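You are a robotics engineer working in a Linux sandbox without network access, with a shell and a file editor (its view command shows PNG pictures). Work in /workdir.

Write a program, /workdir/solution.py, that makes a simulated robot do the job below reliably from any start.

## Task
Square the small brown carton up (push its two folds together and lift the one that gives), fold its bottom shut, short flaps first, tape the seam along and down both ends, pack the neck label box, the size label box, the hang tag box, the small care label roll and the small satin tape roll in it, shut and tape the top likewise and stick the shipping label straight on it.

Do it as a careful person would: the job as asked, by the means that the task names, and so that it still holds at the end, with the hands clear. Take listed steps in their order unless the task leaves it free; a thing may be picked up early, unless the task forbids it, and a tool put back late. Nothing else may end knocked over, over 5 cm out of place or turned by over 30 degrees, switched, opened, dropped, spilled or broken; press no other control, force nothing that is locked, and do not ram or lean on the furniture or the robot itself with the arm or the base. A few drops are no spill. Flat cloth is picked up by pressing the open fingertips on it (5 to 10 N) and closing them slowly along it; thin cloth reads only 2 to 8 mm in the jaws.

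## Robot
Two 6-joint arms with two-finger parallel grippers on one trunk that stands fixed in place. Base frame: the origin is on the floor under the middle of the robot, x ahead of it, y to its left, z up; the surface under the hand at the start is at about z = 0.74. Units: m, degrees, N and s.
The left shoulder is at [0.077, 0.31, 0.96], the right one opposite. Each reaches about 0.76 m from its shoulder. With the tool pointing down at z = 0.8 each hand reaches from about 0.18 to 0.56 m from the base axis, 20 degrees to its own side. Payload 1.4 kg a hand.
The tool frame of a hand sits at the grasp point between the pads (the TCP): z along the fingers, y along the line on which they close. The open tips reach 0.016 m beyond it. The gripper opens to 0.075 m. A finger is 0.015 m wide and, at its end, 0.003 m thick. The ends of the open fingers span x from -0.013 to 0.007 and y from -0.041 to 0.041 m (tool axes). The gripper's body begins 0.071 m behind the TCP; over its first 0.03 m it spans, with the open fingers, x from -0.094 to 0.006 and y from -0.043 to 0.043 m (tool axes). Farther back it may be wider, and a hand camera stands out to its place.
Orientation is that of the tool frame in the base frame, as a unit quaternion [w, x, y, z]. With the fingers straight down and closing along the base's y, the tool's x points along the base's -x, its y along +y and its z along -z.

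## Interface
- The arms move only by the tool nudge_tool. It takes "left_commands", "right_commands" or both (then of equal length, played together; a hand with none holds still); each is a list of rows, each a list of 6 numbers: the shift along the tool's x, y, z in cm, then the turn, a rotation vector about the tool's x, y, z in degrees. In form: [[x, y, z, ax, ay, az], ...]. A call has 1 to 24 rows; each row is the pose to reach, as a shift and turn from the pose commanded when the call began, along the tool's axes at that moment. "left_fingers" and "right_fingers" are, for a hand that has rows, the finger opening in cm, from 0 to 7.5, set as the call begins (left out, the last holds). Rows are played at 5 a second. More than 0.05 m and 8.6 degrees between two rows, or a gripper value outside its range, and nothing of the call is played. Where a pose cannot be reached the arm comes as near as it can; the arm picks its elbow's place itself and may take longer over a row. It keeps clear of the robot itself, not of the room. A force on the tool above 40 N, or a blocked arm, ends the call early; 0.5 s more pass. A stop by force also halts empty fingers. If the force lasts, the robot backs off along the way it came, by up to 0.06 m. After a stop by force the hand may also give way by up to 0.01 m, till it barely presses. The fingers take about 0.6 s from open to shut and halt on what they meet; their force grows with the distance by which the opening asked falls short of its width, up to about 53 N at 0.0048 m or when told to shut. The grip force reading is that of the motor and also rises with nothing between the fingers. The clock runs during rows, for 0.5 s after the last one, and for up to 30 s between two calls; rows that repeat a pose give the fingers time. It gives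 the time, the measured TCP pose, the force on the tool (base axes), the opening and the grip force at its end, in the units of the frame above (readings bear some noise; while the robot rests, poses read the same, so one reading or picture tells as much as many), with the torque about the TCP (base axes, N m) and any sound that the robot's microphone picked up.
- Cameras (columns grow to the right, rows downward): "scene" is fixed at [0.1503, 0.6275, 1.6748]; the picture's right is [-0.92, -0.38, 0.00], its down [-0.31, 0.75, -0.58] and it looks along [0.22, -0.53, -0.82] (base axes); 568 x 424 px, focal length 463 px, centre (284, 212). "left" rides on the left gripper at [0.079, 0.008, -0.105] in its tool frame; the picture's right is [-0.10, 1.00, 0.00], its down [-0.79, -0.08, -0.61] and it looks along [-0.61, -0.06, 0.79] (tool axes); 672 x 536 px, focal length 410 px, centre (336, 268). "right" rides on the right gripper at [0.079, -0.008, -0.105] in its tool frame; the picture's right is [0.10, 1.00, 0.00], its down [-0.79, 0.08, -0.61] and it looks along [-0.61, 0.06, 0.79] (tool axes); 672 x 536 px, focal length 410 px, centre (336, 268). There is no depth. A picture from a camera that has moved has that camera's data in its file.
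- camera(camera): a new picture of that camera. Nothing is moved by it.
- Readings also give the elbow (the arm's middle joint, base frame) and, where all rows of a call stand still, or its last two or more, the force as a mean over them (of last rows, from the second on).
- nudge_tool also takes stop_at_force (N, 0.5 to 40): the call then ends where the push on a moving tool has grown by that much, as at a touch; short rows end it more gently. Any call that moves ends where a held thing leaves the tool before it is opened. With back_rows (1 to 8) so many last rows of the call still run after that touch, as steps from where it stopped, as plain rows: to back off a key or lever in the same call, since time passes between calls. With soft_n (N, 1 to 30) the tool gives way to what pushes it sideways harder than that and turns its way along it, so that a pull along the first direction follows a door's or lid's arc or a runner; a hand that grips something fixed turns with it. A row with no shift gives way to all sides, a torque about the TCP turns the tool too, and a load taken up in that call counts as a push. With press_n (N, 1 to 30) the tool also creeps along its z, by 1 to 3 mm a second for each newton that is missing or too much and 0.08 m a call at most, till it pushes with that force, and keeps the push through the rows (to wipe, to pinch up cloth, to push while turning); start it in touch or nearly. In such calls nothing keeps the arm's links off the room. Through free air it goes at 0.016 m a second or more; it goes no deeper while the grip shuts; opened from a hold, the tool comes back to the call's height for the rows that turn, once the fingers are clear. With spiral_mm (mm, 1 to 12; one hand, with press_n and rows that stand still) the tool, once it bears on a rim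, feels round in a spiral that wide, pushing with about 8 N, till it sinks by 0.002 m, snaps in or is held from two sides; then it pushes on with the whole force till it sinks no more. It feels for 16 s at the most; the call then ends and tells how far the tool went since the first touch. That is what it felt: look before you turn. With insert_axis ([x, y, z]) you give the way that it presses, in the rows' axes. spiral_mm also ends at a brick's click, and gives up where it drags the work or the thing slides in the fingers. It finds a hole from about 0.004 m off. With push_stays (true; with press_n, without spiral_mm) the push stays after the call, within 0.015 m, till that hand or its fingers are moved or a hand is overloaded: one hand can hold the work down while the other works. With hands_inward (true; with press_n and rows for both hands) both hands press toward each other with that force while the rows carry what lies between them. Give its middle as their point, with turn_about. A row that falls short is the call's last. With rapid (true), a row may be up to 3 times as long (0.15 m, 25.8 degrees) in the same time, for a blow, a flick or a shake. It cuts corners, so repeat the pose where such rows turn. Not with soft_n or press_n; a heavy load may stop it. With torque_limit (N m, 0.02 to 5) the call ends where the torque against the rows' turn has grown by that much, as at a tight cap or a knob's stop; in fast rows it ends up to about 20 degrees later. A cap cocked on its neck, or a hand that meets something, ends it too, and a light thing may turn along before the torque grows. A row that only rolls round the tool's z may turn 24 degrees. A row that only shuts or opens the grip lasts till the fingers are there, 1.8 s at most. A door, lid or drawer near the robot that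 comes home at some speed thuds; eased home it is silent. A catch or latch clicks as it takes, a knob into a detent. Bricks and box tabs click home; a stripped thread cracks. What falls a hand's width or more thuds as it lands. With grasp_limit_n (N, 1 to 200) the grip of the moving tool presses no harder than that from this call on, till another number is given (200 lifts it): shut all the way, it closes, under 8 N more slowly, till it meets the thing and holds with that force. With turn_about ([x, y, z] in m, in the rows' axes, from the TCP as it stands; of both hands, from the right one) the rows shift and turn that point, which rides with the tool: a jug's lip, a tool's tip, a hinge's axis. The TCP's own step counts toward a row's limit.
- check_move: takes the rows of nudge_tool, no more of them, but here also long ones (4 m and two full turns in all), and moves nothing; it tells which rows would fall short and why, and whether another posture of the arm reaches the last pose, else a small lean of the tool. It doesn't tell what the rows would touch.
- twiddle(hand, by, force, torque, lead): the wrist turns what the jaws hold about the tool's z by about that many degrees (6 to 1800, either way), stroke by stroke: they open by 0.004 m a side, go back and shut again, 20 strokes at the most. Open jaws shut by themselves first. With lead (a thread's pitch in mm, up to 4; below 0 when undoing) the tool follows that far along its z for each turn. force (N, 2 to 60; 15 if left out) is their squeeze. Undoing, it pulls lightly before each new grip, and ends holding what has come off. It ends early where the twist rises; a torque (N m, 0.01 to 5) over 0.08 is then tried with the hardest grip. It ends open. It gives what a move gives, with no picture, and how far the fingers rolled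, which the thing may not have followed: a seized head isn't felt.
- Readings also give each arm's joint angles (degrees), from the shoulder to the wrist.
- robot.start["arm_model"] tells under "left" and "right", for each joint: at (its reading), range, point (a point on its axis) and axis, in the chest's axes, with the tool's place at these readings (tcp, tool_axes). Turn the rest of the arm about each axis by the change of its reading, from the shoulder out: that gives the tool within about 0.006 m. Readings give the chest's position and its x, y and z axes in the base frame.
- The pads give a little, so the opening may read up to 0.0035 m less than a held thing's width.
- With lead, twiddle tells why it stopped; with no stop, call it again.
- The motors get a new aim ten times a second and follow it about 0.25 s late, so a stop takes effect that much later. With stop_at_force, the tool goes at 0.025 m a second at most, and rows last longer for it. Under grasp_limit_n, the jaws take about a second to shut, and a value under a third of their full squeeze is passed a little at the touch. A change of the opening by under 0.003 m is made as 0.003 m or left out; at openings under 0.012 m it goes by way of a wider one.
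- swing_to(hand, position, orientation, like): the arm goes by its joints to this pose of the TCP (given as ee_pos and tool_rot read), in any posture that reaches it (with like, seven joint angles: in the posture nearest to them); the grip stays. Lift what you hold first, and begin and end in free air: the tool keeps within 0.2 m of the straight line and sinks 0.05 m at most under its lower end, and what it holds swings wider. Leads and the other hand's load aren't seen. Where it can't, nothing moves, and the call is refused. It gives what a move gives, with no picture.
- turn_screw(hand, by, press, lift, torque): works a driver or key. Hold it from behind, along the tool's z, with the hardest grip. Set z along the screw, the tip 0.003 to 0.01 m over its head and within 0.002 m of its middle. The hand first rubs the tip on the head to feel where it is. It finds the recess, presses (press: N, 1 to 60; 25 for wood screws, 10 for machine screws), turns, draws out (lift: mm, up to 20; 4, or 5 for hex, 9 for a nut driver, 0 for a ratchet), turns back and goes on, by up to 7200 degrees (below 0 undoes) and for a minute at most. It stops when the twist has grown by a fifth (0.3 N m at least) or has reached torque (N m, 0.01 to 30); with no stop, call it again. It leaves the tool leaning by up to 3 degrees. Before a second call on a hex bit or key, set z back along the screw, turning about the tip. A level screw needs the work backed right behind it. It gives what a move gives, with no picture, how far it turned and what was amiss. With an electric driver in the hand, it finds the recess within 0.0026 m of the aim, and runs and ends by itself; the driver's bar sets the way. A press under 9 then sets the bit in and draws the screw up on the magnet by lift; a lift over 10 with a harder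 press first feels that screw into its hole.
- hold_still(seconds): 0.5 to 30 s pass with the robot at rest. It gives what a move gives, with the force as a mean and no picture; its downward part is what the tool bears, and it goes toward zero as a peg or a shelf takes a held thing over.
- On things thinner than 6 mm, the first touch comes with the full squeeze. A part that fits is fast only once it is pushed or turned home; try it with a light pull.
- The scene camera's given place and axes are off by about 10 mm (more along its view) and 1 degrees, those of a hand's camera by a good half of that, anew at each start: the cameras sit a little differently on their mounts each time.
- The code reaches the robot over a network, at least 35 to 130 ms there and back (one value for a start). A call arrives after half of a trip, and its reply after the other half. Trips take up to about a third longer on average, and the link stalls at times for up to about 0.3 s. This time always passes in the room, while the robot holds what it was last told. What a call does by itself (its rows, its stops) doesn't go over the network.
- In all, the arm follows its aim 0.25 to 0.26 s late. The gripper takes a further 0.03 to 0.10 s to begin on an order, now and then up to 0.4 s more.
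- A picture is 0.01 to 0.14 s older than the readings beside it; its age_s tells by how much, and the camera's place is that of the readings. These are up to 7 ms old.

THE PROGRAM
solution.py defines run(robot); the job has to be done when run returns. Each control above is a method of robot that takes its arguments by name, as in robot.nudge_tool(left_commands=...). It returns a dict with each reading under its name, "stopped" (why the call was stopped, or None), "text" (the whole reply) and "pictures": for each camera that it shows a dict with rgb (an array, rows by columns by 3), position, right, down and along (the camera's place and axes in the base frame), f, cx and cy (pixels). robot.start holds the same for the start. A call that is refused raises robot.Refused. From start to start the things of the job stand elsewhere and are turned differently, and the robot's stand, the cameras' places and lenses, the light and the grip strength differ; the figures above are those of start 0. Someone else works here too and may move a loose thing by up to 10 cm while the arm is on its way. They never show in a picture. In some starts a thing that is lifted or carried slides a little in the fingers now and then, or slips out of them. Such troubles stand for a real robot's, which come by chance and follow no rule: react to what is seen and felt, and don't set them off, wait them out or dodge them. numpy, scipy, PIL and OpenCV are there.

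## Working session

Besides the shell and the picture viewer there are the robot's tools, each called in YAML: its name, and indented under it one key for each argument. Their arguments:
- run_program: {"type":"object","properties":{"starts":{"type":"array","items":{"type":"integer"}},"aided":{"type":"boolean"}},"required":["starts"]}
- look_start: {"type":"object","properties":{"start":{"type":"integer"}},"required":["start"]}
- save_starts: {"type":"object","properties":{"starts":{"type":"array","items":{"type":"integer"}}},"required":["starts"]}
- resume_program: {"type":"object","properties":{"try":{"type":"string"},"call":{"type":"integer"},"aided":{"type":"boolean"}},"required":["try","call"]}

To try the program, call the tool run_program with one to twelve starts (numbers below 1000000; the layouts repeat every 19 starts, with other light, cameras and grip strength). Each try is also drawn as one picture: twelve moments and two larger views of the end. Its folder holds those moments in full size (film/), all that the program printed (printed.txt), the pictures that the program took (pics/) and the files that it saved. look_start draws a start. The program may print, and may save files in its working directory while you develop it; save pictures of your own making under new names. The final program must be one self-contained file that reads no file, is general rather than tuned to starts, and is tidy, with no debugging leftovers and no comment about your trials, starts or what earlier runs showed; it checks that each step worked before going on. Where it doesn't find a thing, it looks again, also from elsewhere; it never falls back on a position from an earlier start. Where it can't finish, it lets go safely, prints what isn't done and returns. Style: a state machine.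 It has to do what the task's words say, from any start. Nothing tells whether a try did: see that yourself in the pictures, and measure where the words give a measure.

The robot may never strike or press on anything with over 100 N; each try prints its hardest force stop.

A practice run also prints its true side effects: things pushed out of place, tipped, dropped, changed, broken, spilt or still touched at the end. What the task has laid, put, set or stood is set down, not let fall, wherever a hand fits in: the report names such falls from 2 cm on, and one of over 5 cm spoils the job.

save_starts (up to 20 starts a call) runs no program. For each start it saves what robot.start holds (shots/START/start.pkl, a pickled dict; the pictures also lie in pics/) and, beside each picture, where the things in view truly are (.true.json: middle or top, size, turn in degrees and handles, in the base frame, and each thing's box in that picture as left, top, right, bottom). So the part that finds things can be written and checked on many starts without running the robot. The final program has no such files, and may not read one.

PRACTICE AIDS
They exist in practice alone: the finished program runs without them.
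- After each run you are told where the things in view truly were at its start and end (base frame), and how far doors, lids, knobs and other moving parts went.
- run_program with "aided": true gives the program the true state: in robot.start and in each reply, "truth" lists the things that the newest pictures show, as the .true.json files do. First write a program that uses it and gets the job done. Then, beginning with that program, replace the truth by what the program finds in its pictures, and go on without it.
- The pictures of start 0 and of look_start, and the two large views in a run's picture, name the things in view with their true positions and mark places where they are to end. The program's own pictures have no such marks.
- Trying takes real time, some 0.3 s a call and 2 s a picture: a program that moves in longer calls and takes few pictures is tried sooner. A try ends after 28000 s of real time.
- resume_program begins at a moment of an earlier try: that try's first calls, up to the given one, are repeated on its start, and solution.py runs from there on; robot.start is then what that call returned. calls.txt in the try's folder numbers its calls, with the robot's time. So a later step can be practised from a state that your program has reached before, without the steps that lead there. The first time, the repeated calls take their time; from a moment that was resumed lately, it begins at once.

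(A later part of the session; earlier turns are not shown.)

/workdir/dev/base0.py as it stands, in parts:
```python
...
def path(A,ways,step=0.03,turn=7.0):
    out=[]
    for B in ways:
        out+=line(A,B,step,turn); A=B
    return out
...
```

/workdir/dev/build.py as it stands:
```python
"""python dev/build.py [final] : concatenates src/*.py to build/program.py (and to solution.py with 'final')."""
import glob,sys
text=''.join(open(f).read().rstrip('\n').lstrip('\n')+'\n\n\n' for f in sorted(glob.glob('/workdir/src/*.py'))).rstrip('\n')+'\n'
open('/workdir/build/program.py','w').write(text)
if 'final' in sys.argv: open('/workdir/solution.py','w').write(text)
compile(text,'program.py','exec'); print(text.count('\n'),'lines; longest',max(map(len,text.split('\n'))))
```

```bash
cd /workdir; sed -n 1,110p src/i_handling.py; sed -n 95,137p src/d_rig.py
```

```text
# ------------------------------------------------------------------------------ how the hands take the carton

DRAG_SPOTS = {'left': [(x, y) for y in (0.06, 0.0) for x in (-0.03, -0.08, 0.03, 0.09)],
              'right': [(x, y) for y in (-0.19, -0.14) for x in (0.0, -0.06, 0.05, 0.1)]}
AJAR, OVERBEND, SPRUNG, HANGING, SHUT = 6, 110, 55, 44, 64
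GAUGE = 0.014


def drag_poses(arm, blanks, spot, turn):
    """The fingertips on one spot of the flat carton, as it passes through these places."""
    points = [blank.over(*spot, 0.009) for blank in blanks]
    return [tip_at(down(arm.bearing(point) + turn, 14 * cos(turn), -14 * sin(turn)), point) for point in points]


def fence_pose(tube, wall):
    """The left fingertips against the left fold of the lying tube; the hand leans off the rising wall."""
    lean = np.interp(wall, (20, 60, 100), (-24, -30, -52))
    return tip_at(down(tube.yaw, 0, lean), tube.over(0, LENGTH / 2 + 0.003, 0.003))


def arc_pose(tube, wall):
    """The right hand at the right fold, which rises on an arc.

    A flat carton gives only to a push at the very height of its crease. The leading fingertip is there
    when the other finger stands on the table. A tube that is a little open takes the side of the finger.
    """
    rise = CARD + WIDTH * sin(wall)
    lean, low = (24, 0) if tube.wall < AJAR else (np.interp(wall, (7, 30, 130), (-8, 0, 30)), min(rise, 0.012))
    R = down(tube.yaw, 0, lean)
    return tip_at(R, tube.over(0, -LENGTH / 2 - WIDTH * cos(wall), rise - low) - R @ EY * (GAUGE / 2 + 0.003))


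def squeeze(arm, tube, wall):
    """The push along the line between the two folds that bends the creases at this angle of the walls."""
    force = np.interp(wall, (7, 14, 25, 35, 50, 70, 100), (21, 16, 11, 8, 5.5, 4, 3))
    if arm.side > 0:
        return tube.toward(-EY) * force * cos(0.4 * wall) - EZ * min(wall / 30, 1.5)
    return tube.toward((0, cos(0.4 * wall), -sin(0.4 * wall))) * force


def righting_poses(tube, stood, slant):
    """The way in to the upper bottom flap of the lying tube, and the swing that stands it up."""
    def hand(pitch, yaw, point):
        return tip_at(rot_z(yaw) @ rot(EY, pitch) @ rot_z(slant) @ axes(EX, -EY), point)

    start = tube.over(-0.097, -WIDTH * cos(tube.wall), 1.5 * CARD + WIDTH * sin(tube.wall))
    end = stood.at(*stood.across / 2)
    entry = [hand(35, tube.yaw, start + tube.toward(d)) for d in ((-0.06, 0, 0.04), (-0.035, -0.01, 0), ZERO)]
    swing = [hand(35, tube.yaw, start + EZ * 0.045)]
    for pitch, height in ((42, 0.24), (60, 0.275), (80, 0.265), (93, 0.245), (93, 0.222)):
        share = np.interp(pitch, (35, 80), (0, 1))
        x, y, _ = start + (end - start) * share
        swing.append(hand(pitch, tube.yaw + (stood.yaw - tube.yaw) * share, vec(x, y, TABLE + height)))
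    return entry, swing


def pinch_pose(arm, carton, lift=0.0):
    """The fingers about the standing short flap on the arm's side."""
    point = carton.at(0, arm.side * (LENGTH + CARD) / 2, SHORT_HINGE + FLAP - 0.028 + lift)
    return tip_at(down(carton.yaw + carton.wall - 90, 35), point)


def passing(start, end, step=0.015, turn=4.0):
    """The states through which a carton passes, the last one included."""
    def state(carton):
        return vec(carton.x, carton.y, carton.yaw, carton.yaw + carton.wall)

    return [replace(end.placed(values), wall=values[3] - values[2])
            for values in steps(state(start), state(end), vec(step, step, turn, turn))]


def sheared(stood):
    """The standing tube pushed past square, to the stop of its folds, so that it then stays square."""
    return replace(stood, x=stood.x + 0.027, y=stood.y + 0.01, yaw=stood.yaw - 33, wall=138.0)


@dataclass(frozen=True)
class Fold:
    """Folds a flap by pressing the slanted edge of the shut fingers down on its free edge.

    The push is nearly vertical, so it pins the carton rather than shoving it. Lean, pitch and force are
    given at the flap angles KNOTS; bias is the share of the force that goes along the flap's edge, and
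    overlap is how far the fingertips lie in from that edge in the end.
    """
    flap: str
    along: float
    leans: tuple
    pitches: tuple
    forces: tuple
    bias: float = 0.0
    overlap: float = 0.021
    KNOTS, TILTS = (0, 17, 45, 58, 80, 92), (16, 18, 18, 16, 6, 0)

    @property
    def short(self):
        return self.flap in ('left', 'right')

    def normal(self, angle):
        return FLAPS[self.flap] * cos(angle) + EZ * sin(angle)

    def point(self, angle, out):
        """A point on the outside of the flap, that far from its hinge."""
        o = FLAPS[self.flap]
        span, hinge, way = (LENGTH, SHORT_HINGE, EX) if self.short else (WIDTH, LONG_HINGE, EY)
        return (o * (span + CARD) / 2 + EZ * hinge + way * self.along
                + self.normal(angle + 90) * out + self.normal(angle) * 0.002)

    def pose(self, carton, angle):
        o = FLAPS[self.flap]
        lean, pitch = (np.interp(angle, self.KNOTS, values) for values in (self.leans, self.pitches))
        goals = {arm: goal if np.ndim(goal) == 1 else arm.joints(goal)[0] for arm, goal in goals.items()}
        widths = {arm: max(arm.width, grip or 0) if arm in goals else arm.width for arm in self.arms}
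        cares = ((0.025, self.table), (0.015, self.table), (0.006, None))
        for care, order in itertools.product(cares, itertools.permutations(goals)):
            rows = self.ways(order, goals, widths, FIXTURES + boxes, care)
            if rows:
                self.play(*(Motion(arm, padded(Q, len(Q) + rest), [ZERO], grip) for arm, Q in rows.items()))
                return
        raise Setback('no free way was found')

    def ways(self, order, goals, widths, boxes, care):
        """Plans the arms one after the other, then starts the second as early as is safe."""
        bodies, rows = {arm: at_rest(arm) for arm in self.arms}, {}
        for arm in order:
            other = self.other(arm)
            bodies[arm] = Body(arm, goals[arm], widths[arm])
            if other in goals and not rows and bodies[arm].gap_to(bodies[other]) < 0.02:
                return None
            way = Planner(arm, goals[arm], widths[arm], boxes, bodies[other], *care).way()
            if way is None:
                return None
            rows[arm] = paced(arm, way)
        if len(order) == 1:
            return rows
        first, second = order
        for delay in range(0, len(rows[first]) + 3, 2):
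            late = [second.aim] * delay + rows[second]
            count = max(len(rows[first]), len(late))
            both = {first: padded(rows[first], count), second: padded(late, count)}
            gaps = Body(first, both[first], widths[first]).gap_to(Body(second, both[second], widths[second]))
            if gaps.min() >= min(0.04, gaps[0] - 0.003, gaps[-1] - 0.003):
                break
        return both

    def photograph(self, arm):
        """A picture is older than its readings, so it counts only once the arm has come to rest."""
        for _ in range(4):
            picture = self.call('camera', camera=arm.name)['pictures'][arm.name]
            view = View(picture, arm, self.other(arm))
            if np.all(np.less(apart(view.lens, arm.lens), (0.002, 0.35))):
                break
            self.wait(0.5)
        return view
```

```bash
cd /workdir; python dev/build.py >/dev/null; cat > solution.py <<'E'
import sys,os; sys.path.insert(0,'/workdir/dev')
import harness
def run(robot):
    k=int(os.getcwd().split('start')[-1].split('_')[0])
    harness.DETAIL|={'fold_near_flap','square_up'} if k==120 else {'fold_near_flap'}
    harness.run(robot, until={120:'stand_up',112:'lay_gun_down'}.get(k,'start_tape'), most=4, stop_on=('snagged',))
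E
```

```text
(no output)
```

run_program:
  starts: [112,120,121,122]
  aided: true

```text
start 112: the program ran to its end; ended at 458 s after 241 calls; force stops 0; side effects: none; picture: runs/099_start112/film.png
truly, at the start (base frame, m): small brown carton middle [0.385, 0.005, 0.742], turned -64.0 degrees; neck label box middle [0.358, 0.337, 0.757], turned -123.0 degrees; small brown carton inside top [0.345, -0.015, 0.818], turned -64.0 degrees; size label box middle [0.224, 0.212, 0.755], turned -110.0 degrees; hang tag box middle [0.329, 0.198, 0.758], turned -53.0 degrees; small care label roll middle [0.574, 0.1, 0.756], turned -126.0 degrees; small satin tape roll middle [0.436, 0.224, 0.756], turned -14.0 degrees; shipping label middle [0.522, -0.364, 0.815], turned -112.0 degrees; small brown carton left bottom flap middle [0.294, -0.001, 0.748], turned to 0.0 degrees (shut 90.0, open 0.0); small brown carton front bottom flap middle [0.305, -0.034, 0.742], turned to 0.0 degrees (shut 90.0, open 0.0); small brown carton left wall middle [0.37, 0.036, 0.748], turned to 2.0 degrees (shut 90.0, open 0.0); small brown carton back bottom flap middle [0.371, -0.169, 0.751], turned to 0.0 degrees (shut 90.0, open 0.0); small brown carton back wall middle [0.451, -0.13, 0.751], turned to 178.0 degrees (shut 90.0, open 0.0); small brown carton left top flap middle [0.446, 0.074, 0.748], turned to 0.0 degrees (shut 90.0, open 0.0); small brown carton front top flap middle [0.465, 0.044, 0.742], turned to 0.0 degrees (shut 90.0, open 0.0); small brown carton back top flap middle [0.531, -0.091, 0.751], turned to 0.0 degrees (shut 90.0, open 0.0)
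truly, at the end (base frame, m): small brown carton middle [0.348, -0.024, 0.866], turned -46.0 degrees; neck label box middle [0.358, 0.337, 0.757], turned -123.0 degrees; small brown carton inside top [0.403, 0.029, 0.911], turned -46.0 degrees; size label box middle [0.25, 0.391, 0.755], turned -87.0 degrees; hang tag box middle [0.446, 0.379, 0.758], turned -47.0 degrees; small care label roll middle [0.571, 0.246, 0.756], turned -111.0 degrees; small satin tape roll middle [0.237, 0.18, 0.756], turned -37.0 degrees; shipping label middle [0.522, -0.364, 0.815], turned -112.0 degrees; small brown carton left bottom flap middle [0.353, 0.08, 0.913], turned to 89.9 degrees (shut 90.0, open 0.0); red tape gun middle [0.395, -0.572, 0.769], turned 37.0 degrees; small brown carton back bottom flap middle [0.435, 0.053, 0.917], turned to 90.2 degrees (shut 90.0, open 0.0); small brown carton left wall middle [0.327, 0.108, 0.866], turned to 87.9 degrees (shut 90.0, open 0.0); small brown carton back wall middle [0.462, 0.079, 0.866], turned to 92.1 degrees (shut 90.0, open 0.0); small brown carton front bottom flap middle [0.376, 0.003, 0.917], turned to 90.2 degrees (shut 90.0, open 0.0); small brown carton right bottom flap middle [0.457, -0.024, 0.913], turned to 89.9 degrees (shut 90.0, open 0.0); small brown carton left top flap middle [0.327, 0.108, 0.782], turned to -0.9 degrees (shut 90.0, open 0.0)
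truly, parts that move: small brown carton left bottom flap turns from 90 (shut) to 0 (open) degrees: 0 at the start, -1.2 to 102.4 on the way, 89.9 at the end; small brown carton front bottom flap turns from 90 (shut) to 0 (open) degrees: 0 at the start, -0.2 to 90.3 on the way, 90.2 at the end; small brown carton left wall turns from 90 (shut) to 0 (open) degrees: 2 at the start, 2 to 135 on the way, 87.9 at the end; small brown carton back bottom flap turns from 90 (shut) to 0 (open) degrees: 0 at the start, -13.8 to 90.3 on the way, 90.2 at the end; small brown carton back wall turns from 90 (shut) to 0 (open) degrees: 178 at the start, 45 to 178 on the way, 92.1 at the end; small brown carton left top flap turns from 90 (shut) to 0 (open) degrees: 0 at the start, -1 to 0 on the way, -0.9 at the end; small brown carton front top flap turns from 90 (shut) to 0 (open) degrees: 0 at the start, -2 to 1.8 on the way, -2 at the end; small brown carton back top flap turns from 90 (shut) to 0 (open) degrees: 0 at the start, 0 to 0.5 on the way, 0.1 at the end
91 clear_space: the hang tag box is not where it was
435 run_tape: the tape gun has snagged
end 23 review_flaps 1

start 120: the program ran to its end; ended at 189 s after 118 calls; force stops 0; side effects: none; picture: runs/099_start120/film.png
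truly, at the start (base frame, m): small brown carton middle [0.339, 0.008, 0.742], turned -123.0 degrees; neck label box middle [0.41, 0.203, 0.757], turned -78.0 degrees; small brown carton inside top [0.302, 0.033, 0.818], turned -123.0 degrees; size label box middle [0.212, 0.432, 0.755], turned -60.0 degrees; hang tag box middle [0.427, 0.453, 0.758], turned -14.0 degrees; small care label roll middle [0.389, 0.331, 0.756], turned -14.0 degrees; small satin tape roll middle [0.252, 0.277, 0.756], turned 135.0 degrees; shipping label middle [0.502, -0.223, 0.815], turned -92.0 degrees; small brown carton left bottom flap middle [0.287, 0.084, 0.748], turned to 0.0 degrees (shut 90.0, open 0.0); small brown carton front bottom flap middle [0.265, 0.057, 0.742], turned to 0.0 degrees (shut 90.0, open 0.0); small brown carton left wall middle [0.359, 0.038, 0.748], turned to 2.0 degrees (shut 90.0, open 0.0); small brown carton back bottom flap middle [0.183, -0.069, 0.751], turned to 0.0 degrees (shut 90.0, open 0.0); small brown carton back wall middle [0.258, -0.117, 0.751], turned to 178.0 degrees (shut 90.0, open 0.0); small brown carton left top flap middle [0.43, -0.008, 0.748], turned to 0.0 degrees (shut 90.0, open 0.0); small brown carton front top flap middle [0.414, -0.04, 0.742], turned to 0.0 degrees (shut 90.0, open 0.0); small brown carton back top flap middle [0.332, -0.166, 0.751], turned to 0.0 degrees (shut 90.0, open 0.0)
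truly, at the end (base frame, m): small brown carton middle [0.421, 0.125, 0.742], turned -98.0 degrees; neck label box middle [0.302, 0.377, 0.757], turned 48.0 degrees; size label box middle [0.212, 0.432, 0.755], turned -60.0 degrees; hang tag box middle [0.427, 0.453, 0.758], turned -14.0 degrees; small care label roll middle [0.389, 0.331, 0.756], turned -14.0 degrees; small satin tape roll middle [0.252, 0.277, 0.756], turned 135.0 degrees; shipping label middle [0.502, -0.223, 0.815], turned -92.0 degrees; small brown carton back bottom flap middle [0.321, 0.055, 0.87], turned to 0.0 degrees (shut 90.0, open 0.0); small brown carton back wall middle [0.409, 0.042, 0.87], turned to 124.2 degrees (shut 90.0, open 0.0); small brown carton left bottom flap middle [0.347, 0.207, 0.807], turned to 0.0 degrees (shut 90.0, open 0.0); small brown carton right bottom flap middle [0.314, -0.014, 0.805], turned to 0.0 degrees (shut 90.0, open 0.0); small brown carton right wall middle [0.398, -0.027, 0.805], turned to 55.8 degrees (shut 90.0, open 0.0); small brown carton left wall middle [0.431, 0.194, 0.807], turned to 55.8 degrees (shut 90.0, open 0.0); small brown carton back top flap middle [0.496, 0.029, 0.869], turned to 0.5 degrees (shut 90.0, open 0.0); small brown carton front bottom flap middle [0.333, 0.138, 0.742], turned to 0.1 degrees (shut 90.0, open 0.0); small brown carton right top flap middle [0.483, -0.039, 0.805], turned to -0.1 degrees (shut 90.0, open 0.0)
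truly, parts that move: small brown carton left bottom flap turns from 90 (shut) to 0 (open) degrees: 0 at the start, 0 to 0 on the way, 0 at the end; small brown carton front bottom flap turns from 90 (shut) to 0 (open) degrees: 0 at the start, 0 to 0.1 on the way, 0.1 at the end; small brown carton left wall turns from 90 (shut) to 0 (open) degrees: 2 at the start, 2 to 113.7 on the way, 55.8 at the end; small brown carton back bottom flap turns from 90 (shut) to 0 (open) degrees: 0 at the start, 0 to 0 on the way, 0 at the end; small brown carton back wall turns from 90 (shut) to 0 (open) degrees: 178 at the start, 66.3 to 178 on the way, 124.2 at the end; small brown carton left top flap turns from 90 (shut) to 0 (open) degrees: 0 at the start, 0 to 0 on the way, 0 at the end; small brown carton front top flap turns from 90 (shut) to 0 (open) degrees: 0 at the start, 0 to 0.1 on the way, 0.1 at the end; small brown carton back top flap turns from 90 (shut) to 0 (open) degrees: 0 at the start, 0 to 0.5 on the way, 0.5 at the end
end 7 stand_up 0

start 121: the program ran to its end; ended at 399 s after 213 calls; force stops 0; side effects: ship carton front bottom is still touched; ship carton back bottom is still touched; picture: runs/099_start121/film.png
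truly, at the start (base frame, m): small brown carton middle [0.335, -0.003, 0.742], turned -87.0 degrees; neck label box middle [0.322, 0.181, 0.757], turned -19.0 degrees; small brown carton inside top [0.29, -0.006, 0.818], turned -87.0 degrees; size label box middle [0.365, 0.431, 0.755], turned -167.0 degrees; hang tag box middle [0.584, 0.002, 0.758], turned -90.0 degrees; small care label roll middle [0.416, 0.265, 0.756], turned -94.0 degrees; small satin tape roll middle [0.654, 0.303, 0.756], turned -13.0 degrees; shipping label middle [0.668, -0.317, 0.815], turned -88.0 degrees; small brown carton front bottom flap middle [0.246, -0.008, 0.742], turned to 0.0 degrees (shut 90.0, open 0.0); small brown carton left bottom flap middle [0.248, 0.027, 0.748], turned to 0.0 degrees (shut 90.0, open 0.0); small brown carton back bottom flap middle [0.254, -0.158, 0.751], turned to 0.0 degrees (shut 90.0, open 0.0); small brown carton left wall middle [0.333, 0.032, 0.748], turned to 2.0 degrees (shut 90.0, open 0.0); small brown carton back wall middle [0.343, -0.153, 0.751], turned to 178.0 degrees (shut 90.0, open 0.0); small brown carton front top flap middle [0.423, 0.001, 0.742], turned to 0.0 degrees (shut 90.0, open 0.0); small brown carton left top flap middle [0.418, 0.036, 0.748], turned to 0.0 degrees (shut 90.0, open 0.0); small brown carton back top flap middle [0.431, -0.148, 0.751], turned to 0.0 degrees (shut 90.0, open 0.0)
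truly, at the end (base frame, m): small brown carton middle [0.375, -0.059, 0.866], turned -48.0 degrees; neck label box middle [0.29, 0.196, 0.757], turned -55.0 degrees; small brown carton inside top [0.432, -0.008, 0.911], turned -48.0 degrees; size label box middle [0.365, 0.431, 0.755], turned -167.0 degrees; hang tag box middle [0.606, 0.157, 0.758], turned -75.0 degrees; small care label roll middle [0.408, 0.316, 0.756], turned -85.0 degrees; small satin tape roll middle [0.654, 0.303, 0.756], turned -13.0 degrees; shipping label middle [0.668, -0.317, 0.815], turned -88.0 degrees; small brown carton left bottom flap middle [0.384, 0.044, 0.913], turned to 89.9 degrees (shut 90.0, open 0.0); small brown carton front bottom flap middle [0.403, -0.034, 0.917], turned to 90.2 degrees (shut 90.0, open 0.0); small brown carton back bottom flap middle [0.465, 0.013, 0.92], turned to 85.2 degrees (shut 90.0, open 0.0); small brown carton left wall middle [0.36, 0.073, 0.866], turned to 87.4 degrees (shut 90.0, open 0.0); small brown carton right bottom flap middle [0.485, -0.064, 0.913], turned to 89.9 degrees (shut 90.0, open 0.0); small brown carton back wall middle [0.494, 0.039, 0.866], turned to 92.6 degrees (shut 90.0, open 0.0); small brown carton left top flap middle [0.359, 0.074, 0.781], turned to -1.2 degrees (shut 90.0, open 0.0); small brown carton front top flap middle [0.374, -0.06, 0.778], turned to -1.2 degrees (shut 90.0, open 0.0)
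truly, parts that move: small brown carton front bottom flap turns from 90 (shut) to 0 (open) degrees: 0 at the start, 0 to 90.3 on the way, 90.2 at the end; small brown carton left bottom flap turns from 90 (shut) to 0 (open) degrees: 0 at the start, -0.6 to 105.8 on the way, 89.9 at the end; small brown carton back bottom flap turns from 90 (shut) to 0 (open) degrees: 0 at the start, -13.7 to 90.3 on the way, 85.2 at the end; small brown carton left wall turns from 90 (shut) to 0 (open) degrees: 2 at the start, 2 to 135 on the way, 87.4 at the end; small brown carton back wall turns from 90 (shut) to 0 (open) degrees: 178 at the start, 45 to 178 on the way, 92.6 at the end; small brown carton front top flap turns from 90 (shut) to 0 (open) degrees: 0 at the start, -1.2 to 1.6 on the way, -1.2 at the end; small brown carton left top flap turns from 90 (shut) to 0 (open) degrees: 0 at the start, -1.3 to 0 on the way, -1.2 at the end; small brown carton back top flap turns from 90 (shut) to 0 (open) degrees: 0 at the start, 0 to 1.8 on the way, 0.4 at the end
341 fold_near_flap: the near flap did not fold
end 22 start_tape 1

start 122: the program ran to its end; ended at 541 s after 283 calls; force stops 0; side effects: ship carton front bottom is still touched; ship carton back bottom is still touched; picture: runs/099_start122/film.png
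truly, at the start (base frame, m): small brown carton middle [0.472, -0.066, 0.742], turned -94.0 degrees; neck label box middle [0.448, 0.207, 0.757], turned -88.0 degrees; small brown carton inside top [0.427, -0.062, 0.818], turned -94.0 degrees; size label box middle [0.697, 0.233, 0.755], turned 112.0 degrees; hang tag box middle [0.726, -0.075, 0.758], turned 53.0 degrees; small care label roll middle [0.528, 0.103, 0.756], turned 179.0 degrees; small satin tape roll middle [0.64, 0.057, 0.756], turned 59.0 degrees; shipping label middle [0.787, -0.368, 0.815], turned -92.0 degrees; small brown carton right bottom flap middle [0.373, -0.243, 0.744], turned to -0.0 degrees (shut 90.0, open 0.0); small brown carton back bottom flap middle [0.372, -0.208, 0.751], turned to 0.0 degrees (shut 90.0, open 0.0); small brown carton right wall middle [0.457, -0.25, 0.744], turned to 2.0 degrees (shut 90.0, open 0.0); small brown carton back wall middle [0.46, -0.215, 0.751], turned to 178.0 degrees (shut 90.0, open 0.0); red tape gun middle [0.575, -0.509, 0.769], turned 8.0 degrees
truly, at the end (base frame, m): small brown carton middle [0.38, -0.053, 0.866], turned -57.0 degrees; neck label box middle [0.444, 0.318, 0.757], turned 3.0 degrees; small brown carton inside top [0.444, -0.01, 0.911], turned -57.0 degrees; size label box middle [0.689, 0.241, 0.755], turned 172.0 degrees; hang tag box middle [0.687, -0.103, 0.758], turned 28.0 degrees; small care label roll middle [0.551, 0.325, 0.756], turned -155.0 degrees; small satin tape roll middle [0.547, 0.42, 0.756], turned 95.0 degrees; shipping label middle [0.787, -0.368, 0.815], turned -92.0 degrees; small brown carton left bottom flap middle [0.404, 0.052, 0.913], turned to 90.0 degrees (shut 90.0, open 0.0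); small brown carton front bottom flap middle [0.412, -0.032, 0.917], turned to 90.3 degrees (shut 90.0, open 0.0); small brown carton back bottom flap middle [0.476, 0.012, 0.92], turned to 86.2 degrees (shut 90.0, open 0.0); small brown carton left wall middle [0.383, 0.084, 0.866], turned to 90.3 degrees (shut 90.0, open 0.0); small brown carton right bottom flap middle [0.484, -0.072, 0.913], turned to 90.0 degrees (shut 90.0, open 0.0); small brown carton back wall middle [0.508, 0.032, 0.866], turned to 89.7 degrees (shut 90.0, open 0.0); small brown carton left top flap middle [0.383, 0.084, 0.781], turned to -1.0 degrees (shut 90.0, open 0.0); small brown carton right wall middle [0.506, -0.104, 0.866], turned to 90.3 degrees (shut 90.0, open 0.0)
truly, parts that move: small brown carton right bottom flap turns from 90 (shut) to 0 (open) degrees: -0 at the start, -0.7 to 115.9 on the way, 90 at the end; small brown carton back bottom flap turns from 90 (shut) to 0 (open) degrees: 0 at the start, -13 to 90.3 on the way, 86.2 at the end; small brown carton right wall turns from 90 (shut) to 0 (open) degrees: 2 at the start, 2 to 135 on the way, 90.3 at the end; small brown carton back wall turns from 90 (shut) to 0 (open) degrees: 178 at the start, 45 to 178 on the way, 89.7 at the end; small brown carton back top flap turns from 90 (shut) to 0 (open) degrees: 0 at the start, 0 to 0.8 on the way, 0.7 at the end; small brown carton front bottom flap turns from 90 (shut) to 0 (open) degrees: 0 at the start, -1.6 to 90.3 on the way, 90.3 at the end; small brown carton left bottom flap turns from 90 (shut) to 0 (open) degrees: 0 at the start, -0.8 to 105.1 on the way, 90 at the end; small brown carton left wall turns from 90 (shut) to 0 (open) degrees: 2 at the start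, 2 to 135 on the way, 90.3 at the end
465 fold_near_flap: the near flap did not fold
end 25 start_tape 1
```

```bash
cd /workdir; for k in 121 122 112; do grep -A12 "STATE.*fold_near_flap" runs/099_start$k/log.txt | head -14 | cut -c1-230; echo; done; grep -A22 "STATE.*run_tape" runs/099_start112/log.txt | cut -c1-200
```

```text
174   326 STATE 18 fold_near_flap
175   329   fold_near_flap/look/sight/inspect/shoot/travel:[2718] L lag(2,-3,-8) | err (10,0,-1) 4 tilt 90 r90 b90 f0 l90
176   329     fit q0.94 carton (414,-19) 48.0 inverted w89 n1 f73 r90 l90 | err (2,2,-1) 1 tilt 90 r90 b90 f0 l90 [ov27]
179   337   fold_near_flap/begin_fold/travel:[2720] L lag(2,3,-4) | err (2,2,-1) 1 tilt 90 r90 f0 b90 l90
180   339 SHOW flap/begin_fold:[2720] F(-74,1,-1)y1 bb90 B(80,-2,-1) lb90 lw88 rb90 L(1,1,0)ff(0.0,0.0,0.0)+(-0.3,-0.4,-0.3)
181   341 SHOW near_flap/press:[2720] F(-65,1,-1)y-0 bb90 B(89,-2,-1) fb25 lb90 lw89 rb90 L(-9,1,9)ff(2.1,-0.0,-6.5)+(1.0,-0.6,-1.9)
181   341 PRINT fold_near_flap: the near flap did not fold
182   342 SHOW let_go:[] F(-64,4,-1)y-0 bb90 B(90,-2,-1) fb22 lb90 lw88 rb90 L(-12,-4,17)ff(0.0,0.0,0.0)+(2.0,-0.0,-3.3) R(3,2,9)ff(0.0,0.0,0.0)+(-0.6,-0.3,-1.9)
183   344 SHOW let_go/lift:[] F(-57,11,-1)y-4 bb90 B(96,-5,-1) fb9 lb90 lw89 rb90 L(-6,2,5)ff(0.0,0.0,0.0)+(1.2,0.0,-1.1)
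184   345 SHOW let_go/lift:[] F(-60,12,-1)y-4 bb58 B(93,-5,-1) fb9 lb87 lw89 rb88 R(5,1,3)ff(0.0,0.0,0.0)+(-2.0,-0.7,-0.6)
184   345 STATE 19 review_flaps
185   349   review_flaps/look/sight/inspect/shoot/travel:[2732] L lag(-1,-0,1) R lag(-0,1,-2) | err (2,17,-1) -6 tilt 90 f9 r88 b51 l86 W89
187   349     fit q0.88 carton (421,-7) 42.1 inverted w89 n7 f86 r90 l90 | err (0,-1,-1) -0 tilt 90 f9 r88 b51 l86 W89 [ov28]
--

235   450 STATE 21 fold_near_flap
236   453   fold_near_flap/look/sight/inspect/shoot/travel:[2718] L lag(1,2,-2) | err (15,2,-1) 7 tilt 90 r90 b90 f-1 l90
237   453     fit q0.84 carton (424,-23) 49.8 inverted w87 n1 f89 r90 l90 | err (8,4,-1) 0 tilt 90 r90 b90 f-1 l90 [ov46]
240   461   fold_near_flap/begin_fold/travel:[2720] L lag(0,1,-5) | err (8,4,-1) 0 tilt 90 r90 f-1 b90 l90
241   463 SHOW flap/begin_fold:[2720] F(-68,-0,-1)y0 bb90 B(85,-8,-1) fb-2 lb90 lw88 rb90 L(0,2,-3)ff(0.0,0.0,0.0)+(0.6,0.6,0.6)
242   465 SHOW near_flap/press:[2720] F(-56,-1,-1)y-3 bb90 B(98,-7,-1) fb15 lb90 lw90 rb90 L(-14,0,16)ff(2.1,0.0,-6.5)+(1.8,-1.1,-2.9)
242   465 PRINT fold_near_flap: the near flap did not fold
243   466 SHOW let_go:[] F(-51,1,-1)y-5 bb90 B(102,-9,-1) fb13 lb90 lw90 rb90 L(-14,-5,22)ff(0.0,0.0,0.0)+(1.9,-0.7,-4.1) R(4,2,9)ff(0.0,0.0,0.0)+(-1.6,-0.0,-1.6)
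244   467 SHOW let_go/lift:[] F(-44,6,-1)y-9 bb90 B(108,-15,-1) fb3 lb90 lw91 rb90 L(-5,-1,6)ff(0.0,0.0,0.0)+(1.3,0.5,-1.3)
245   469 SHOW let_go/lift:[] F(-45,6,-1)y-9 bb54 B(107,-15,-1) fb3 lb88 lw90 rb87 R(2,2,2)ff(0.0,0.0,0.0)+(-2.2,-0.5,-0.4)
245   469 STATE 22 review_flaps
247   476   review_flaps/look/sight/inspect/shoot/travel:[2732] L lag(-1,-1,0) R lag(-0,0,0) | err (20,25,-1) -9 tilt 90 f3 l87 b49 W90 r86
249   476     fit q0.86 carton (446,-3) 42.0 inverted w90 n3 f89 r90 l90 | err (3,-0,-1) -1 tilt 90 f3 l87 b49 W90 r86 [ov47]
--

198   369 STATE 20 fold_near_flap
199   371   fold_near_flap/look/sight/inspect/shoot/travel:[2718] L lag(-1,1,3) | err (14,1,-1) 4 tilt 90 r90 b90 f0 l90
200   371     fit q0.68 carton (408,23) 43.9 inverted w88 n3 f80 r90 l90 | err (1,1,-1) 1 tilt 90 r90 b90 f0 l90 [ov30]
203   380   fold_near_flap/begin_fold/travel:[2720] L lag(0,3,-5) | err (1,1,-1) 1 tilt 90 r90 f0 b90 l90 W87
204   381 SHOW flap/begin_fold:[2720] F(-75,2,-1)y1 bb90 B(79,-2,-1) lb90 lw87 rb90 L(0,1,-1)ff(0.0,0.0,0.0)+(-0.0,-0.2,0.1)
205   383 SHOW near_flap/press:[2720] F(-73,2,-1)y-0 bb90 B(80,-2,-1) fb34 lb90 lw88 rb90 L(-4,1,7)ff(2.1,-0.0,-6.5)+(0.4,-1.1,-2.5)
206   385 SHOW near_flap/press:[2720] F(-70,3,-1)y-0 bb90 B(84,-2,-1) fb90 lb90 lw88 rb90 L(-2,-3,-3)ff(0.1,0.0,-8.2)+(1.5,1.4,1.2)
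207   387 SHOW fold_near_flap:[2721] F(-70,3,-1)y-0 bb86 B(84,-2,-1) fb90 lb90 lw88 rb90 L(-2,-3,-3)ff(0.0,0.0,-13.0)+(1.5,0.8,0.9) R(1,3,0)ff(0.0,0.0,0.0)+(-1.0,-1.3,-0.2)
208   390   fold_near_flap/look/sight/inspect/shoot/travel:[2722] R lag(-1,-0,-2) | err (4,5,-1) -0 tilt 90 l90 f90 b86 W88 r90
209   390     fit q0.82 carton (413,25) 43.7 inverted w88 n87 f90 r90 l90 | err (-0,3,-1) 0 tilt 90 l90 f90 b86 W88 r90 [ov31]
210   390 STATE 21 start_tape
211   393   start_tape/swing_gun/look/sight/inspect/shoot/travel:[2755] R lag(-5,2,-3) | err (-0,3,-1) 0 tilt 90 l90 f90 b86 W88 r90
212   393     fit q0.86 tape gun (397,-574) 36.7 |  [ov32]

225   418 STATE 22 run_tape
226   420   run_tape/roll:[2793] R lag(-1,2,-2) F[2, 0, -10] w21.8 | err (-0,3,-1) 0 tilt 90 l90 f90 b86 W88 r90
227   422   TEXT heard: rip, rip
227   422   run_tape/roll:[2793] R lag(-5,6,-8) F[7, 4, 1] w21.8 | err (-0,3,-1) 0 tilt 90 l90 f90 b90 W88 r90
228   424   run_tape/lift:[2794] L lag(2,-3,3) F[-1, 0, -3] w0.0 | err (-0,3,-1) 0 tilt 90 l90 f90 b90 W88 r90
229   428   run_tape/travel:[2796] L lag(-2,-1,-2) | err (-0,3,-1) 0 tilt 90 l90 W88 b90 f90 r90
230   429   run_tape:[2797] L lag(1,-2,4) F[0, 0, 4] w0.0 | err (-0,2,-1) 0 tilt 90 l90 W88 b90 f90 r90
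231   430   run_tape:[2798] L lag(3,-3,-1) F[1, 0, 17] w0.0 | err (-1,2,-1) 0 tilt 90 l90 W88 b90 f90 r90
232   435   TEXT the left forearm leant on something, up to 11 N
232   435   TEXT heard: rip, rip
232   435   run_tape/roll:[2800] R lag(37,-39,25) F[4, -21, -1] w21.8 | err (-1,2,0) 0 tilt 90 l90 W88 b90 f90 r90
232   435 PRINT run_tape: the tape gun has snagged
233   444   TEXT the left forearm leant on something, up to 12 N
233   444   TEXT heard: snap
234   449   let_go/put_back/put/travel:[] R lag(-4,-2,-1) | err (-1,2,0) 0 tilt 90 l90 W88 b90 f90 r90
235   450   let_go/put_back/put:[] R lag(-3,-1,1) F[0, 0, -1] w21.8 | err (-1,2,0) 0 tilt 90 l90 W88 b90 f90 r90
236   451   let_go/put_back/put/release:[] R lag(-1,-1,-3) F[0, 2, 1] w21.8 | err (-1,2,0) 0 tilt 90 l90 W88 b90 f90 r90
237   452   let_go/put_back/put/release:[] R lag(-2,-1,-4) F[-1, 1, 3] w45.9 | err (-1,2,0) 0 tilt 90 l90 W88 b90 f90 r90
238   454   let_go/put_back/put/lift:[] R lag(-1,-1,-2) F[0, 1, -4] w45.9 | err (-1,2,0) 0 tilt 90 l90 W88 b90 f90 r90
239   456   let_go:[] L lag(4,-7,5) F[-4, 0, 1] w15.0 R lag(-3,1,-2) F[1, -1, -4] w60.8 | err (-1,2,-1) 0 tilt 90 l90 W88 b90 f90 r90
240   457   let_go/lift:[] L lag(-0,-5,4) F[0, -1, -4] w15.0 | err (-1,2,-1) 0 tilt 90 l90 b90 W88 f90 r90
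241   458   let_go/lift:[] R lag(1,-1,-1) F[1, 0, -3] w60.8 | err (-1,2,-1) 0 tilt 90 l90 b90 W88 f90 r90
241   458 STATE 23 review_flaps
```

```bash
cd /workdir; sed -n 110,215p src/i_handling.py; grep LAYOUT runs/099_start120/log.txt; grep -A16 "STATE.*square_up" runs/099_start120/log.txt | cut -c1-200
```

```text
        lean, pitch = (np.interp(angle, self.KNOTS, values) for values in (self.leans, self.pitches))
        R = rot(-EY if self.short else -EX, pitch) @ axes(o * sin(lean) - EZ * cos(lean), o)
        lower = -np.sign(R[2, 1]) * min(1, pitch / 10)
        slant = vec(-0.677, 0.13 * lower, -0.736)
        rise, run = R @ slant @ EZ, -R @ slant @ o
        overlap = np.interp(angle, (45, 75), (0.021, self.overlap))
        flush, out = 90 - azimuth((run, rise)), FLAP - overlap * math.hypot(run, rise)
        touch = self.point(min(angle, flush), FLAP) + self.point(max(angle, flush), out) - self.point(flush, out)
        return carton.frame @ pose(R, touch - R @ (vec(-0.003, 0.003 * lower, 0.017) + overlap * slant))

    def push(self, carton, angle):
        tilt, force = (np.interp(angle, self.KNOTS, values) for values in (self.TILTS, self.forces))
        way = -FLAPS[self.flap] * sin(tilt) - EZ * cos(tilt) + (EX if self.short else EY) * self.bias
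        return carton.toward(way) * force

    def press(self, arm, carton, start, end):
        angles = steps(start, end, 6.5)
        return arm.along([self.pose(carton, a) for a in angles], [self.push(carton, a) for a in angles])


RIGHT_FOLD = Fold('right', -0.01, (26,) * 6, (24, 22, 18.5, 17, 14.5, 12.5), (2.5, 6.5, 4.8, 4, 3.5, 3.5), -0.12)
LEFT_FOLD = Fold('left', -0.023, (30, 30, 30, 30, 34, 37), (18, 15, 9.5, 7, 3, 3), (2.5, 6.5, 4.8, 4, 6, 6), 0, 0.015)
BRIDGE = Fold('left', -0.017, (31,) * 6, (6,) * 6, (3.5,) * 6, 0, 0.015)
FAR_FOLD = Fold('far', 0.084, (13, 13, 10, 5, -3, -5), (47, 48, 55, 60, 61, 60), (3, 9.5, 6.8, 6, 6.2, 7))
NEAR_FOLD = Fold('near', 0.055, (21, 21, 21, 22, 31, 35.5), (25, 25, 21, 18, 12, 12), (3, 10, 6.8, 6.6, 7.4, 8.4))


def pin_pose(carton):
    """The right fingertips on the far flap, to keep it shut while the near one is folded."""
    return tip_at(down(carton.yaw, 38, 30), carton.at(0.035, -0.085, LID))


def cage_pose(arm, carton, out=0.0, up=0.0):
    """The half open fingers about a corner of the shut carton; the two hands take opposite corners."""
    pitch, inset = (22, 0.013) if arm.side > 0 else (31, 0.011)
    corner = vec(-WIDTH / 2 - CARD, LENGTH / 2 + CARD, 0) + unit(EX - EY) * (inset - out)
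    point = carton.at(*corner * arm.side + EZ * (LID - 0.019 + up))
    return tip_at(rot(rot_z(arm.bearing(point)) @ -EY, pitch) @ down(carton.yaw - 45), point)


SPIT_GRIP, SPIT_CLEAR, SPIT_DOWN, SPIT_ROLL = 0.105, 0.15, 0.074, 165


def spit_pose(arm, carton, height, roll, out=0.0):
    """The shut fingertips on an end wall, by which the hands roll the carton over as on a spit."""
    z = -arm.side * EY * cos(15) + (EX * sin(55) - EZ * cos(55)) * sin(15)
    R = rot_z(carton.yaw) @ axes(z, rot(EY, roll - 60) @ -EZ)
    return tip_at(R, carton.over(0, arm.side * (LENGTH / 2 + CARD + out), height))


# ------------------------------------------------------------------- how they take the gun, goods and label

def gun_grip(along, yaw, pitch, lean=0):
    """The fingers about the gun's handle, in the gun's frame; they may lean about the handle to reach farther."""
    return pose(rot(EX, lean) @ down(yaw, pitch), (along, -0.019, abs(lean) / 2300 - 0.003))


HOVER = 0.045
TURNING_GRIP, TAPING_GRIP = gun_grip(-0.085, 0, 12), raised(gun_grip(-0.037, 180, 0), -0.002)
GUN_GRIPS = [gun_grip(along, yaw, pitch, lean) for lean in (0, 12, -12, 24, -24, 36, -36)
             for pitch in (12, 28, -8, 44, 58) for along in (-0.085, -0.05, -0.135) for yaw in (0, 180)]
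ROLLER = vec(0.1415, -0.0505, 0)
GUN_LOAD, GUN_SAG, HANDLE = (0.45, vec(0.062, -0.01, 0)), vec(0.002, 0.002, 0.007), 0.022
GUN_BALLS = np.array([(*apply(inverse(TAPING_GRIP), ball[:3]), ball[3]) for ball in (
    *((0.038 + 0.03 * cos(a), 0.008 + 0.03 * sin(a), 0, 0.03) for a in range(0, 360, 60)),
    *((*ROLLER[:2], z, 0.014) for z in (-0.015, 0.015)), (0.12, -0.03, 0, 0.028),
    *((x, -0.019, 0, 0.02) for x in (-0.14, -0.11, -0.08, -0.05)))])

# The roller's way: its place along the seam and over the top, the gun's lean, and the push along and up.
TAPE_START = np.array([(-0.16, 0, -10, 0, 0), (-0.14, -0.04, -10, 0, 0), (-0.1255, -0.04, -10, 1, 0.5)])
TAPE_CATCH = np.array([(-0.1255, -0.04, -10, 5, 0.5), (-0.1255, -0.028, -10, 5, 1)])
TAPE_RISE = np.array([TAPE_CATCH[-1], (-0.1255, -0.004, -8, 3.5, 0), (-0.1255, 0.016, -5, 0, 0),
                      (-0.106, 0.02, 0, 0, 0), (-0.104, 0.012, 0, 0, -5), (-0.03, 0.012, 5, 1, -5)])
TAPE_FALL = np.array([TAPE_RISE[-1], (0.025, 0.012, 20, 0, -5), (0.07, 0.012, 59, 0, -5), (0.1, 0.012, 59, 0, -5),
                      (0.112, 0.012, 59, 0, -3), (0.13, 0.004, 59, 0, 0), (0.13, -0.012, 59, 0, 0),
                      (0.1255, -0.012, 59, -5.4, -1.2), (0.1255, -0.033, 59, -5.4, -0.9)])
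TAPE_DETOUR = np.array([TAPE_FALL[-2], (0.137, -0.012, 59, 0, 0), (0.135, -0.021, 59, 0, 0),
                        (0.1255, -0.021, 59, -5.4, -1.2), TAPE_FALL[-1]])
TAPE_CUT = np.array([TAPE_FALL[-1], (0.1255, -0.046, 59, -5.4, -0.7), (0.1255, -0.046, 59, 0, 0),
                     (0.14, -0.046, 59, 0, 0)])


def taping_pose(carton, along, over, lean):
    R = np.column_stack([(0, -sin(lean), -cos(lean)), (0, -cos(lean), sin(lean)), -EX])
    return shifted(carton.frame @ pose(R, vec(0, along, LID + over) - R @ ROLLER) @ TAPING_GRIP, GUN_SAG)


def rolling(arm, carton, way, step):
    rows = [row for a, b in zip(way, way[1:]) for row in steps(a, b, vec(step, step, 5, 9, 9))]
    poses = [taping_pose(carton, *row[:3]) for row in rows]
    forces = [carton.toward((0, *row[3:])) for row in rows]
    lever = apply(inverse(TAPING_GRIP), ROLLER)
    return arm.along(poses, [np.r_[force, np.cross(T[:3, :3] @ lever, force)] for T, force in zip(poses, forces)])


ANCHOR_PUSH = -16 * EZ


def anchor_poses(carton):
    """Ways for the left hand to pin the carton beside the seam while the gun rolls down the left end."""
    return [tip_at(down(carton.yaw + yaw, pitch) @ rot_z(roll), carton.at(0.06, 0.091, LID))
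            for yaw in (-112, -120, -104, -127) for pitch in (57, 64, 50) for roll in (-30, -15, -45, 0)]


@dataclass(frozen=True)
class Grasp:
 56    84 LAYOUT (420,130) -11.0 l (410,20) 43.0 inv (350,10) 0.0 inve (430,0) 43.0 upri tape gun (325,-475) 42.6
 95   148 STATE 5 square_up
 96   153   square_up/travel:[2548] L lag(1,1,-3) R lag(-2,2,-2) | err (2,-1,0) -1 tilt 0 W2 l0 r0 b0
 97   154 SHOW square_up:[2549] F(-4,75,-3)y80 B(5,-75,-2) lw2 L(-6,-1,1)ff(0.0,0.0,0.0)+(0.6,0.1,-0.5) R(-8,-2,-2)ff(0.0,0.0,0.0)+(0.8,0.3,0.5)
 98   156 SHOW square_up:[2550] F(-4,75,-3)y80 B(5,-75,-2) lw2 L(-5,-0,1)ff(0.0,0.0,-3.0)+(0.5,0.0,-0.5) R(-7,-2,-2)ff(0.0,0.0,-3.0)+(0.7,0.4,0.6)
 99   157 SHOW square_up:[2568] F(-4,73,-2)y81 B(5,-77,-2) lw2 L(-4,-4,-2)ff(-0.0,-1.5,0.0)+(0.4,1.1,0.8) R(-7,-2,-1)ff(0.0,0.0,-3.0)+(0.8,1.0,-0.3)
100   158 SHOW square_up:[2571] F(-4,73,-2)y80 B(5,-77,-2) lw2 L(-4,-6,-1)ff(0.0,-5.0,0.0)+(0.3,1.3,0.8) R(-8,-0,1)ff(-0.0,5.0,-2.0)+(0.8,0.6,-0.5)
101   160 SHOW square_up:[2573] F(-4,72,-3)y80 B(5,-78,-2) lw2 L(-5,-10,-0)ff(-0.0,-21.0,-0.1)+(0.2,2.1,0.9) R(-8,3,2)ff(-0.0,21.0,-0.3)+(0.9,-0.3,-0.3)
102   162 SHOW square_up/swing:[2576] F(-4,72,-4)y81 B(28,-75,-4) lw11 L(-4,-9,-0)ff(0.0,-15.9,-0.5)+(0.0,1.9,1.0) R(-5,0,-4)ff(-0.0,15.9,-1.6)+(0.4,-1.6,2.4)
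103   165 SHOW square_up/swing:[2576] F(-4,73,-5)y81 B(94,-43,-6) lw39 L(-2,-6,-1)ff(0.0,-6.9,-1.3)+(0.4,0.9,0.9) R(-3,-1,1)ff(0.0,6.9,-2.0)+(0.5,0.6,-0.9)
104   170 SHOW square_up/swing:[2581] F(-61,43,-7)y82 B(81,100,-6) lw113 L(-1,-2,-1)ff(-0.0,-2.2,-1.5)+(0.4,0.8,-0.0) R(-2,6,3)ff(0.0,2.2,-2.1)+(0.2,-1.8,0.2)
106   176 SHOW _up/leave/swing:[2583] F(-63,42,-7)y82 B(70,-34,-8) lw59 L(-3,-2,-2)ff(0.0,0.0,0.0)+(0.2,0.9,0.7) R(1,-3,2)ff(0.0,0.0,0.0)+(0.1,1.2,-1.4)
107   178 SHOW square_up/leave:[2583] F(-63,42,-7)y82 B(65,-42,-9) lw56 L(1,2,-3)ff(0.0,0.0,0.0)+(-0.3,0.3,0.7) R(1,-0,-1)ff(0.0,0.0,0.0)+(-0.2,-0.2,0.5)
107   178 STATE 6 review_tube
109   184   review_tube/look/sight/inspect/shoot/travel:[2589] L lag(2,1,-2) R lag(-3,1,-1) | err (7,-3,0) 1 tilt 0 b0 l0 r0 W56 f0
118   189     fit q0.94 carton (433,125) -8.8 lying w54 n0 f0 r0 l0 | err (0,-0,0) 1 tilt 0 b0 l0 r0 W56 f0 [ov13]
118   189 STATE 7 stand_up
```

```bash
cd /workdir; grep -c "near flap did not" runs/093_start*/printed.txt runs/094_start*/printed.txt runs/092_start*/printed.txt | awk -F: '{printf "%s ", $2}'; echo; diff <(sed -n '/def begin_fold/,/def review_flaps/p' tmp/src_093/k_job.py) <(sed -n '/def begin_fold/,/def review_flaps/p' src/k_job.py); diff <(sed -n '/^class Fold/,/^def cage_pose/p' tmp/src_093/i_handling.py) <(sed -n '/^class Fold/,/^def cage_pose/p' src/i_handling.py); grep -h -B3 "near flap did not" runs/09[0-4]_start*/log.txt | cut -c1-170 | head -30
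```

```text
0 0 0 1 0 0 0 0 1 0 0 0 0 0 0 0 0 0 0 1 0 0 0 0 0 0 0 0 0 0 0 0 0 0 
7c7
<         self.play(arm.to(outside, T, step=0.009, push=[ZERO]))
---
>         self.play(arm.to(raised(outside, 0.006), raised(T, 0.006), T, step=0.009, push=[ZERO]))
22,26c22,27
<         self.press(right, RIGHT_FOLD, self.begin_fold(right, RIGHT_FOLD), 60, past_shut)
<         self.rig.wait(3)
<         self.play(right.along([RIGHT_FOLD.pose(carton, angle) for angle in steps(past_shut, 40, 12)], [ZERO]))
<         carton = self.eyes.look(replace(carton, right=64.0), [left], wall=3, right=8, far=5, near=3)
<         require(carton.right > 50, 'the right flap sprang back')
---
>         if carton.right < 50:
>             self.press(right, RIGHT_FOLD, self.begin_fold(right, RIGHT_FOLD), 60, past_shut)
>             self.rig.wait(3)
>             self.play(right.along([RIGHT_FOLD.pose(carton, angle) for angle in steps(past_shut, 40, 12)], [ZERO]))
>             carton = self.eyes.look(replace(carton, right=64.0), [left], wall=3, right=8, far=5, near=3)
>             require(carton.right > 50, 'the right flap sprang back')
34c35,36
<         left, right, carton = self.left, self.right, self.carton
---
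>         left, right = self.left, self.right
>         carton = self.eyes.look(self.carton, [left], far=4)
193   349   fold_near_flap/begin_fold/travel:[2601] L lag(2,0,-3) | err (-2,2,-1) 1 tilt 90 r90 b90 f0 l90
194   350   fold_near_flap/begin_fold:[2601] L lag(-0,1,-3) F[-8, 6, -4] w0.0 | err (-2,2,-1) 1 tilt 90 r90 f0 b90 l90 W87
195   353   fold_near_flap/press:[2601] L lag(-10,-5,9) F[-10, 0, 7] w0.0 | err (5,9,-1) -0 tilt 90 r90 f25 b90 l90 W88
195   353 PRINT fold_near_flap: the near flap did not fold
```

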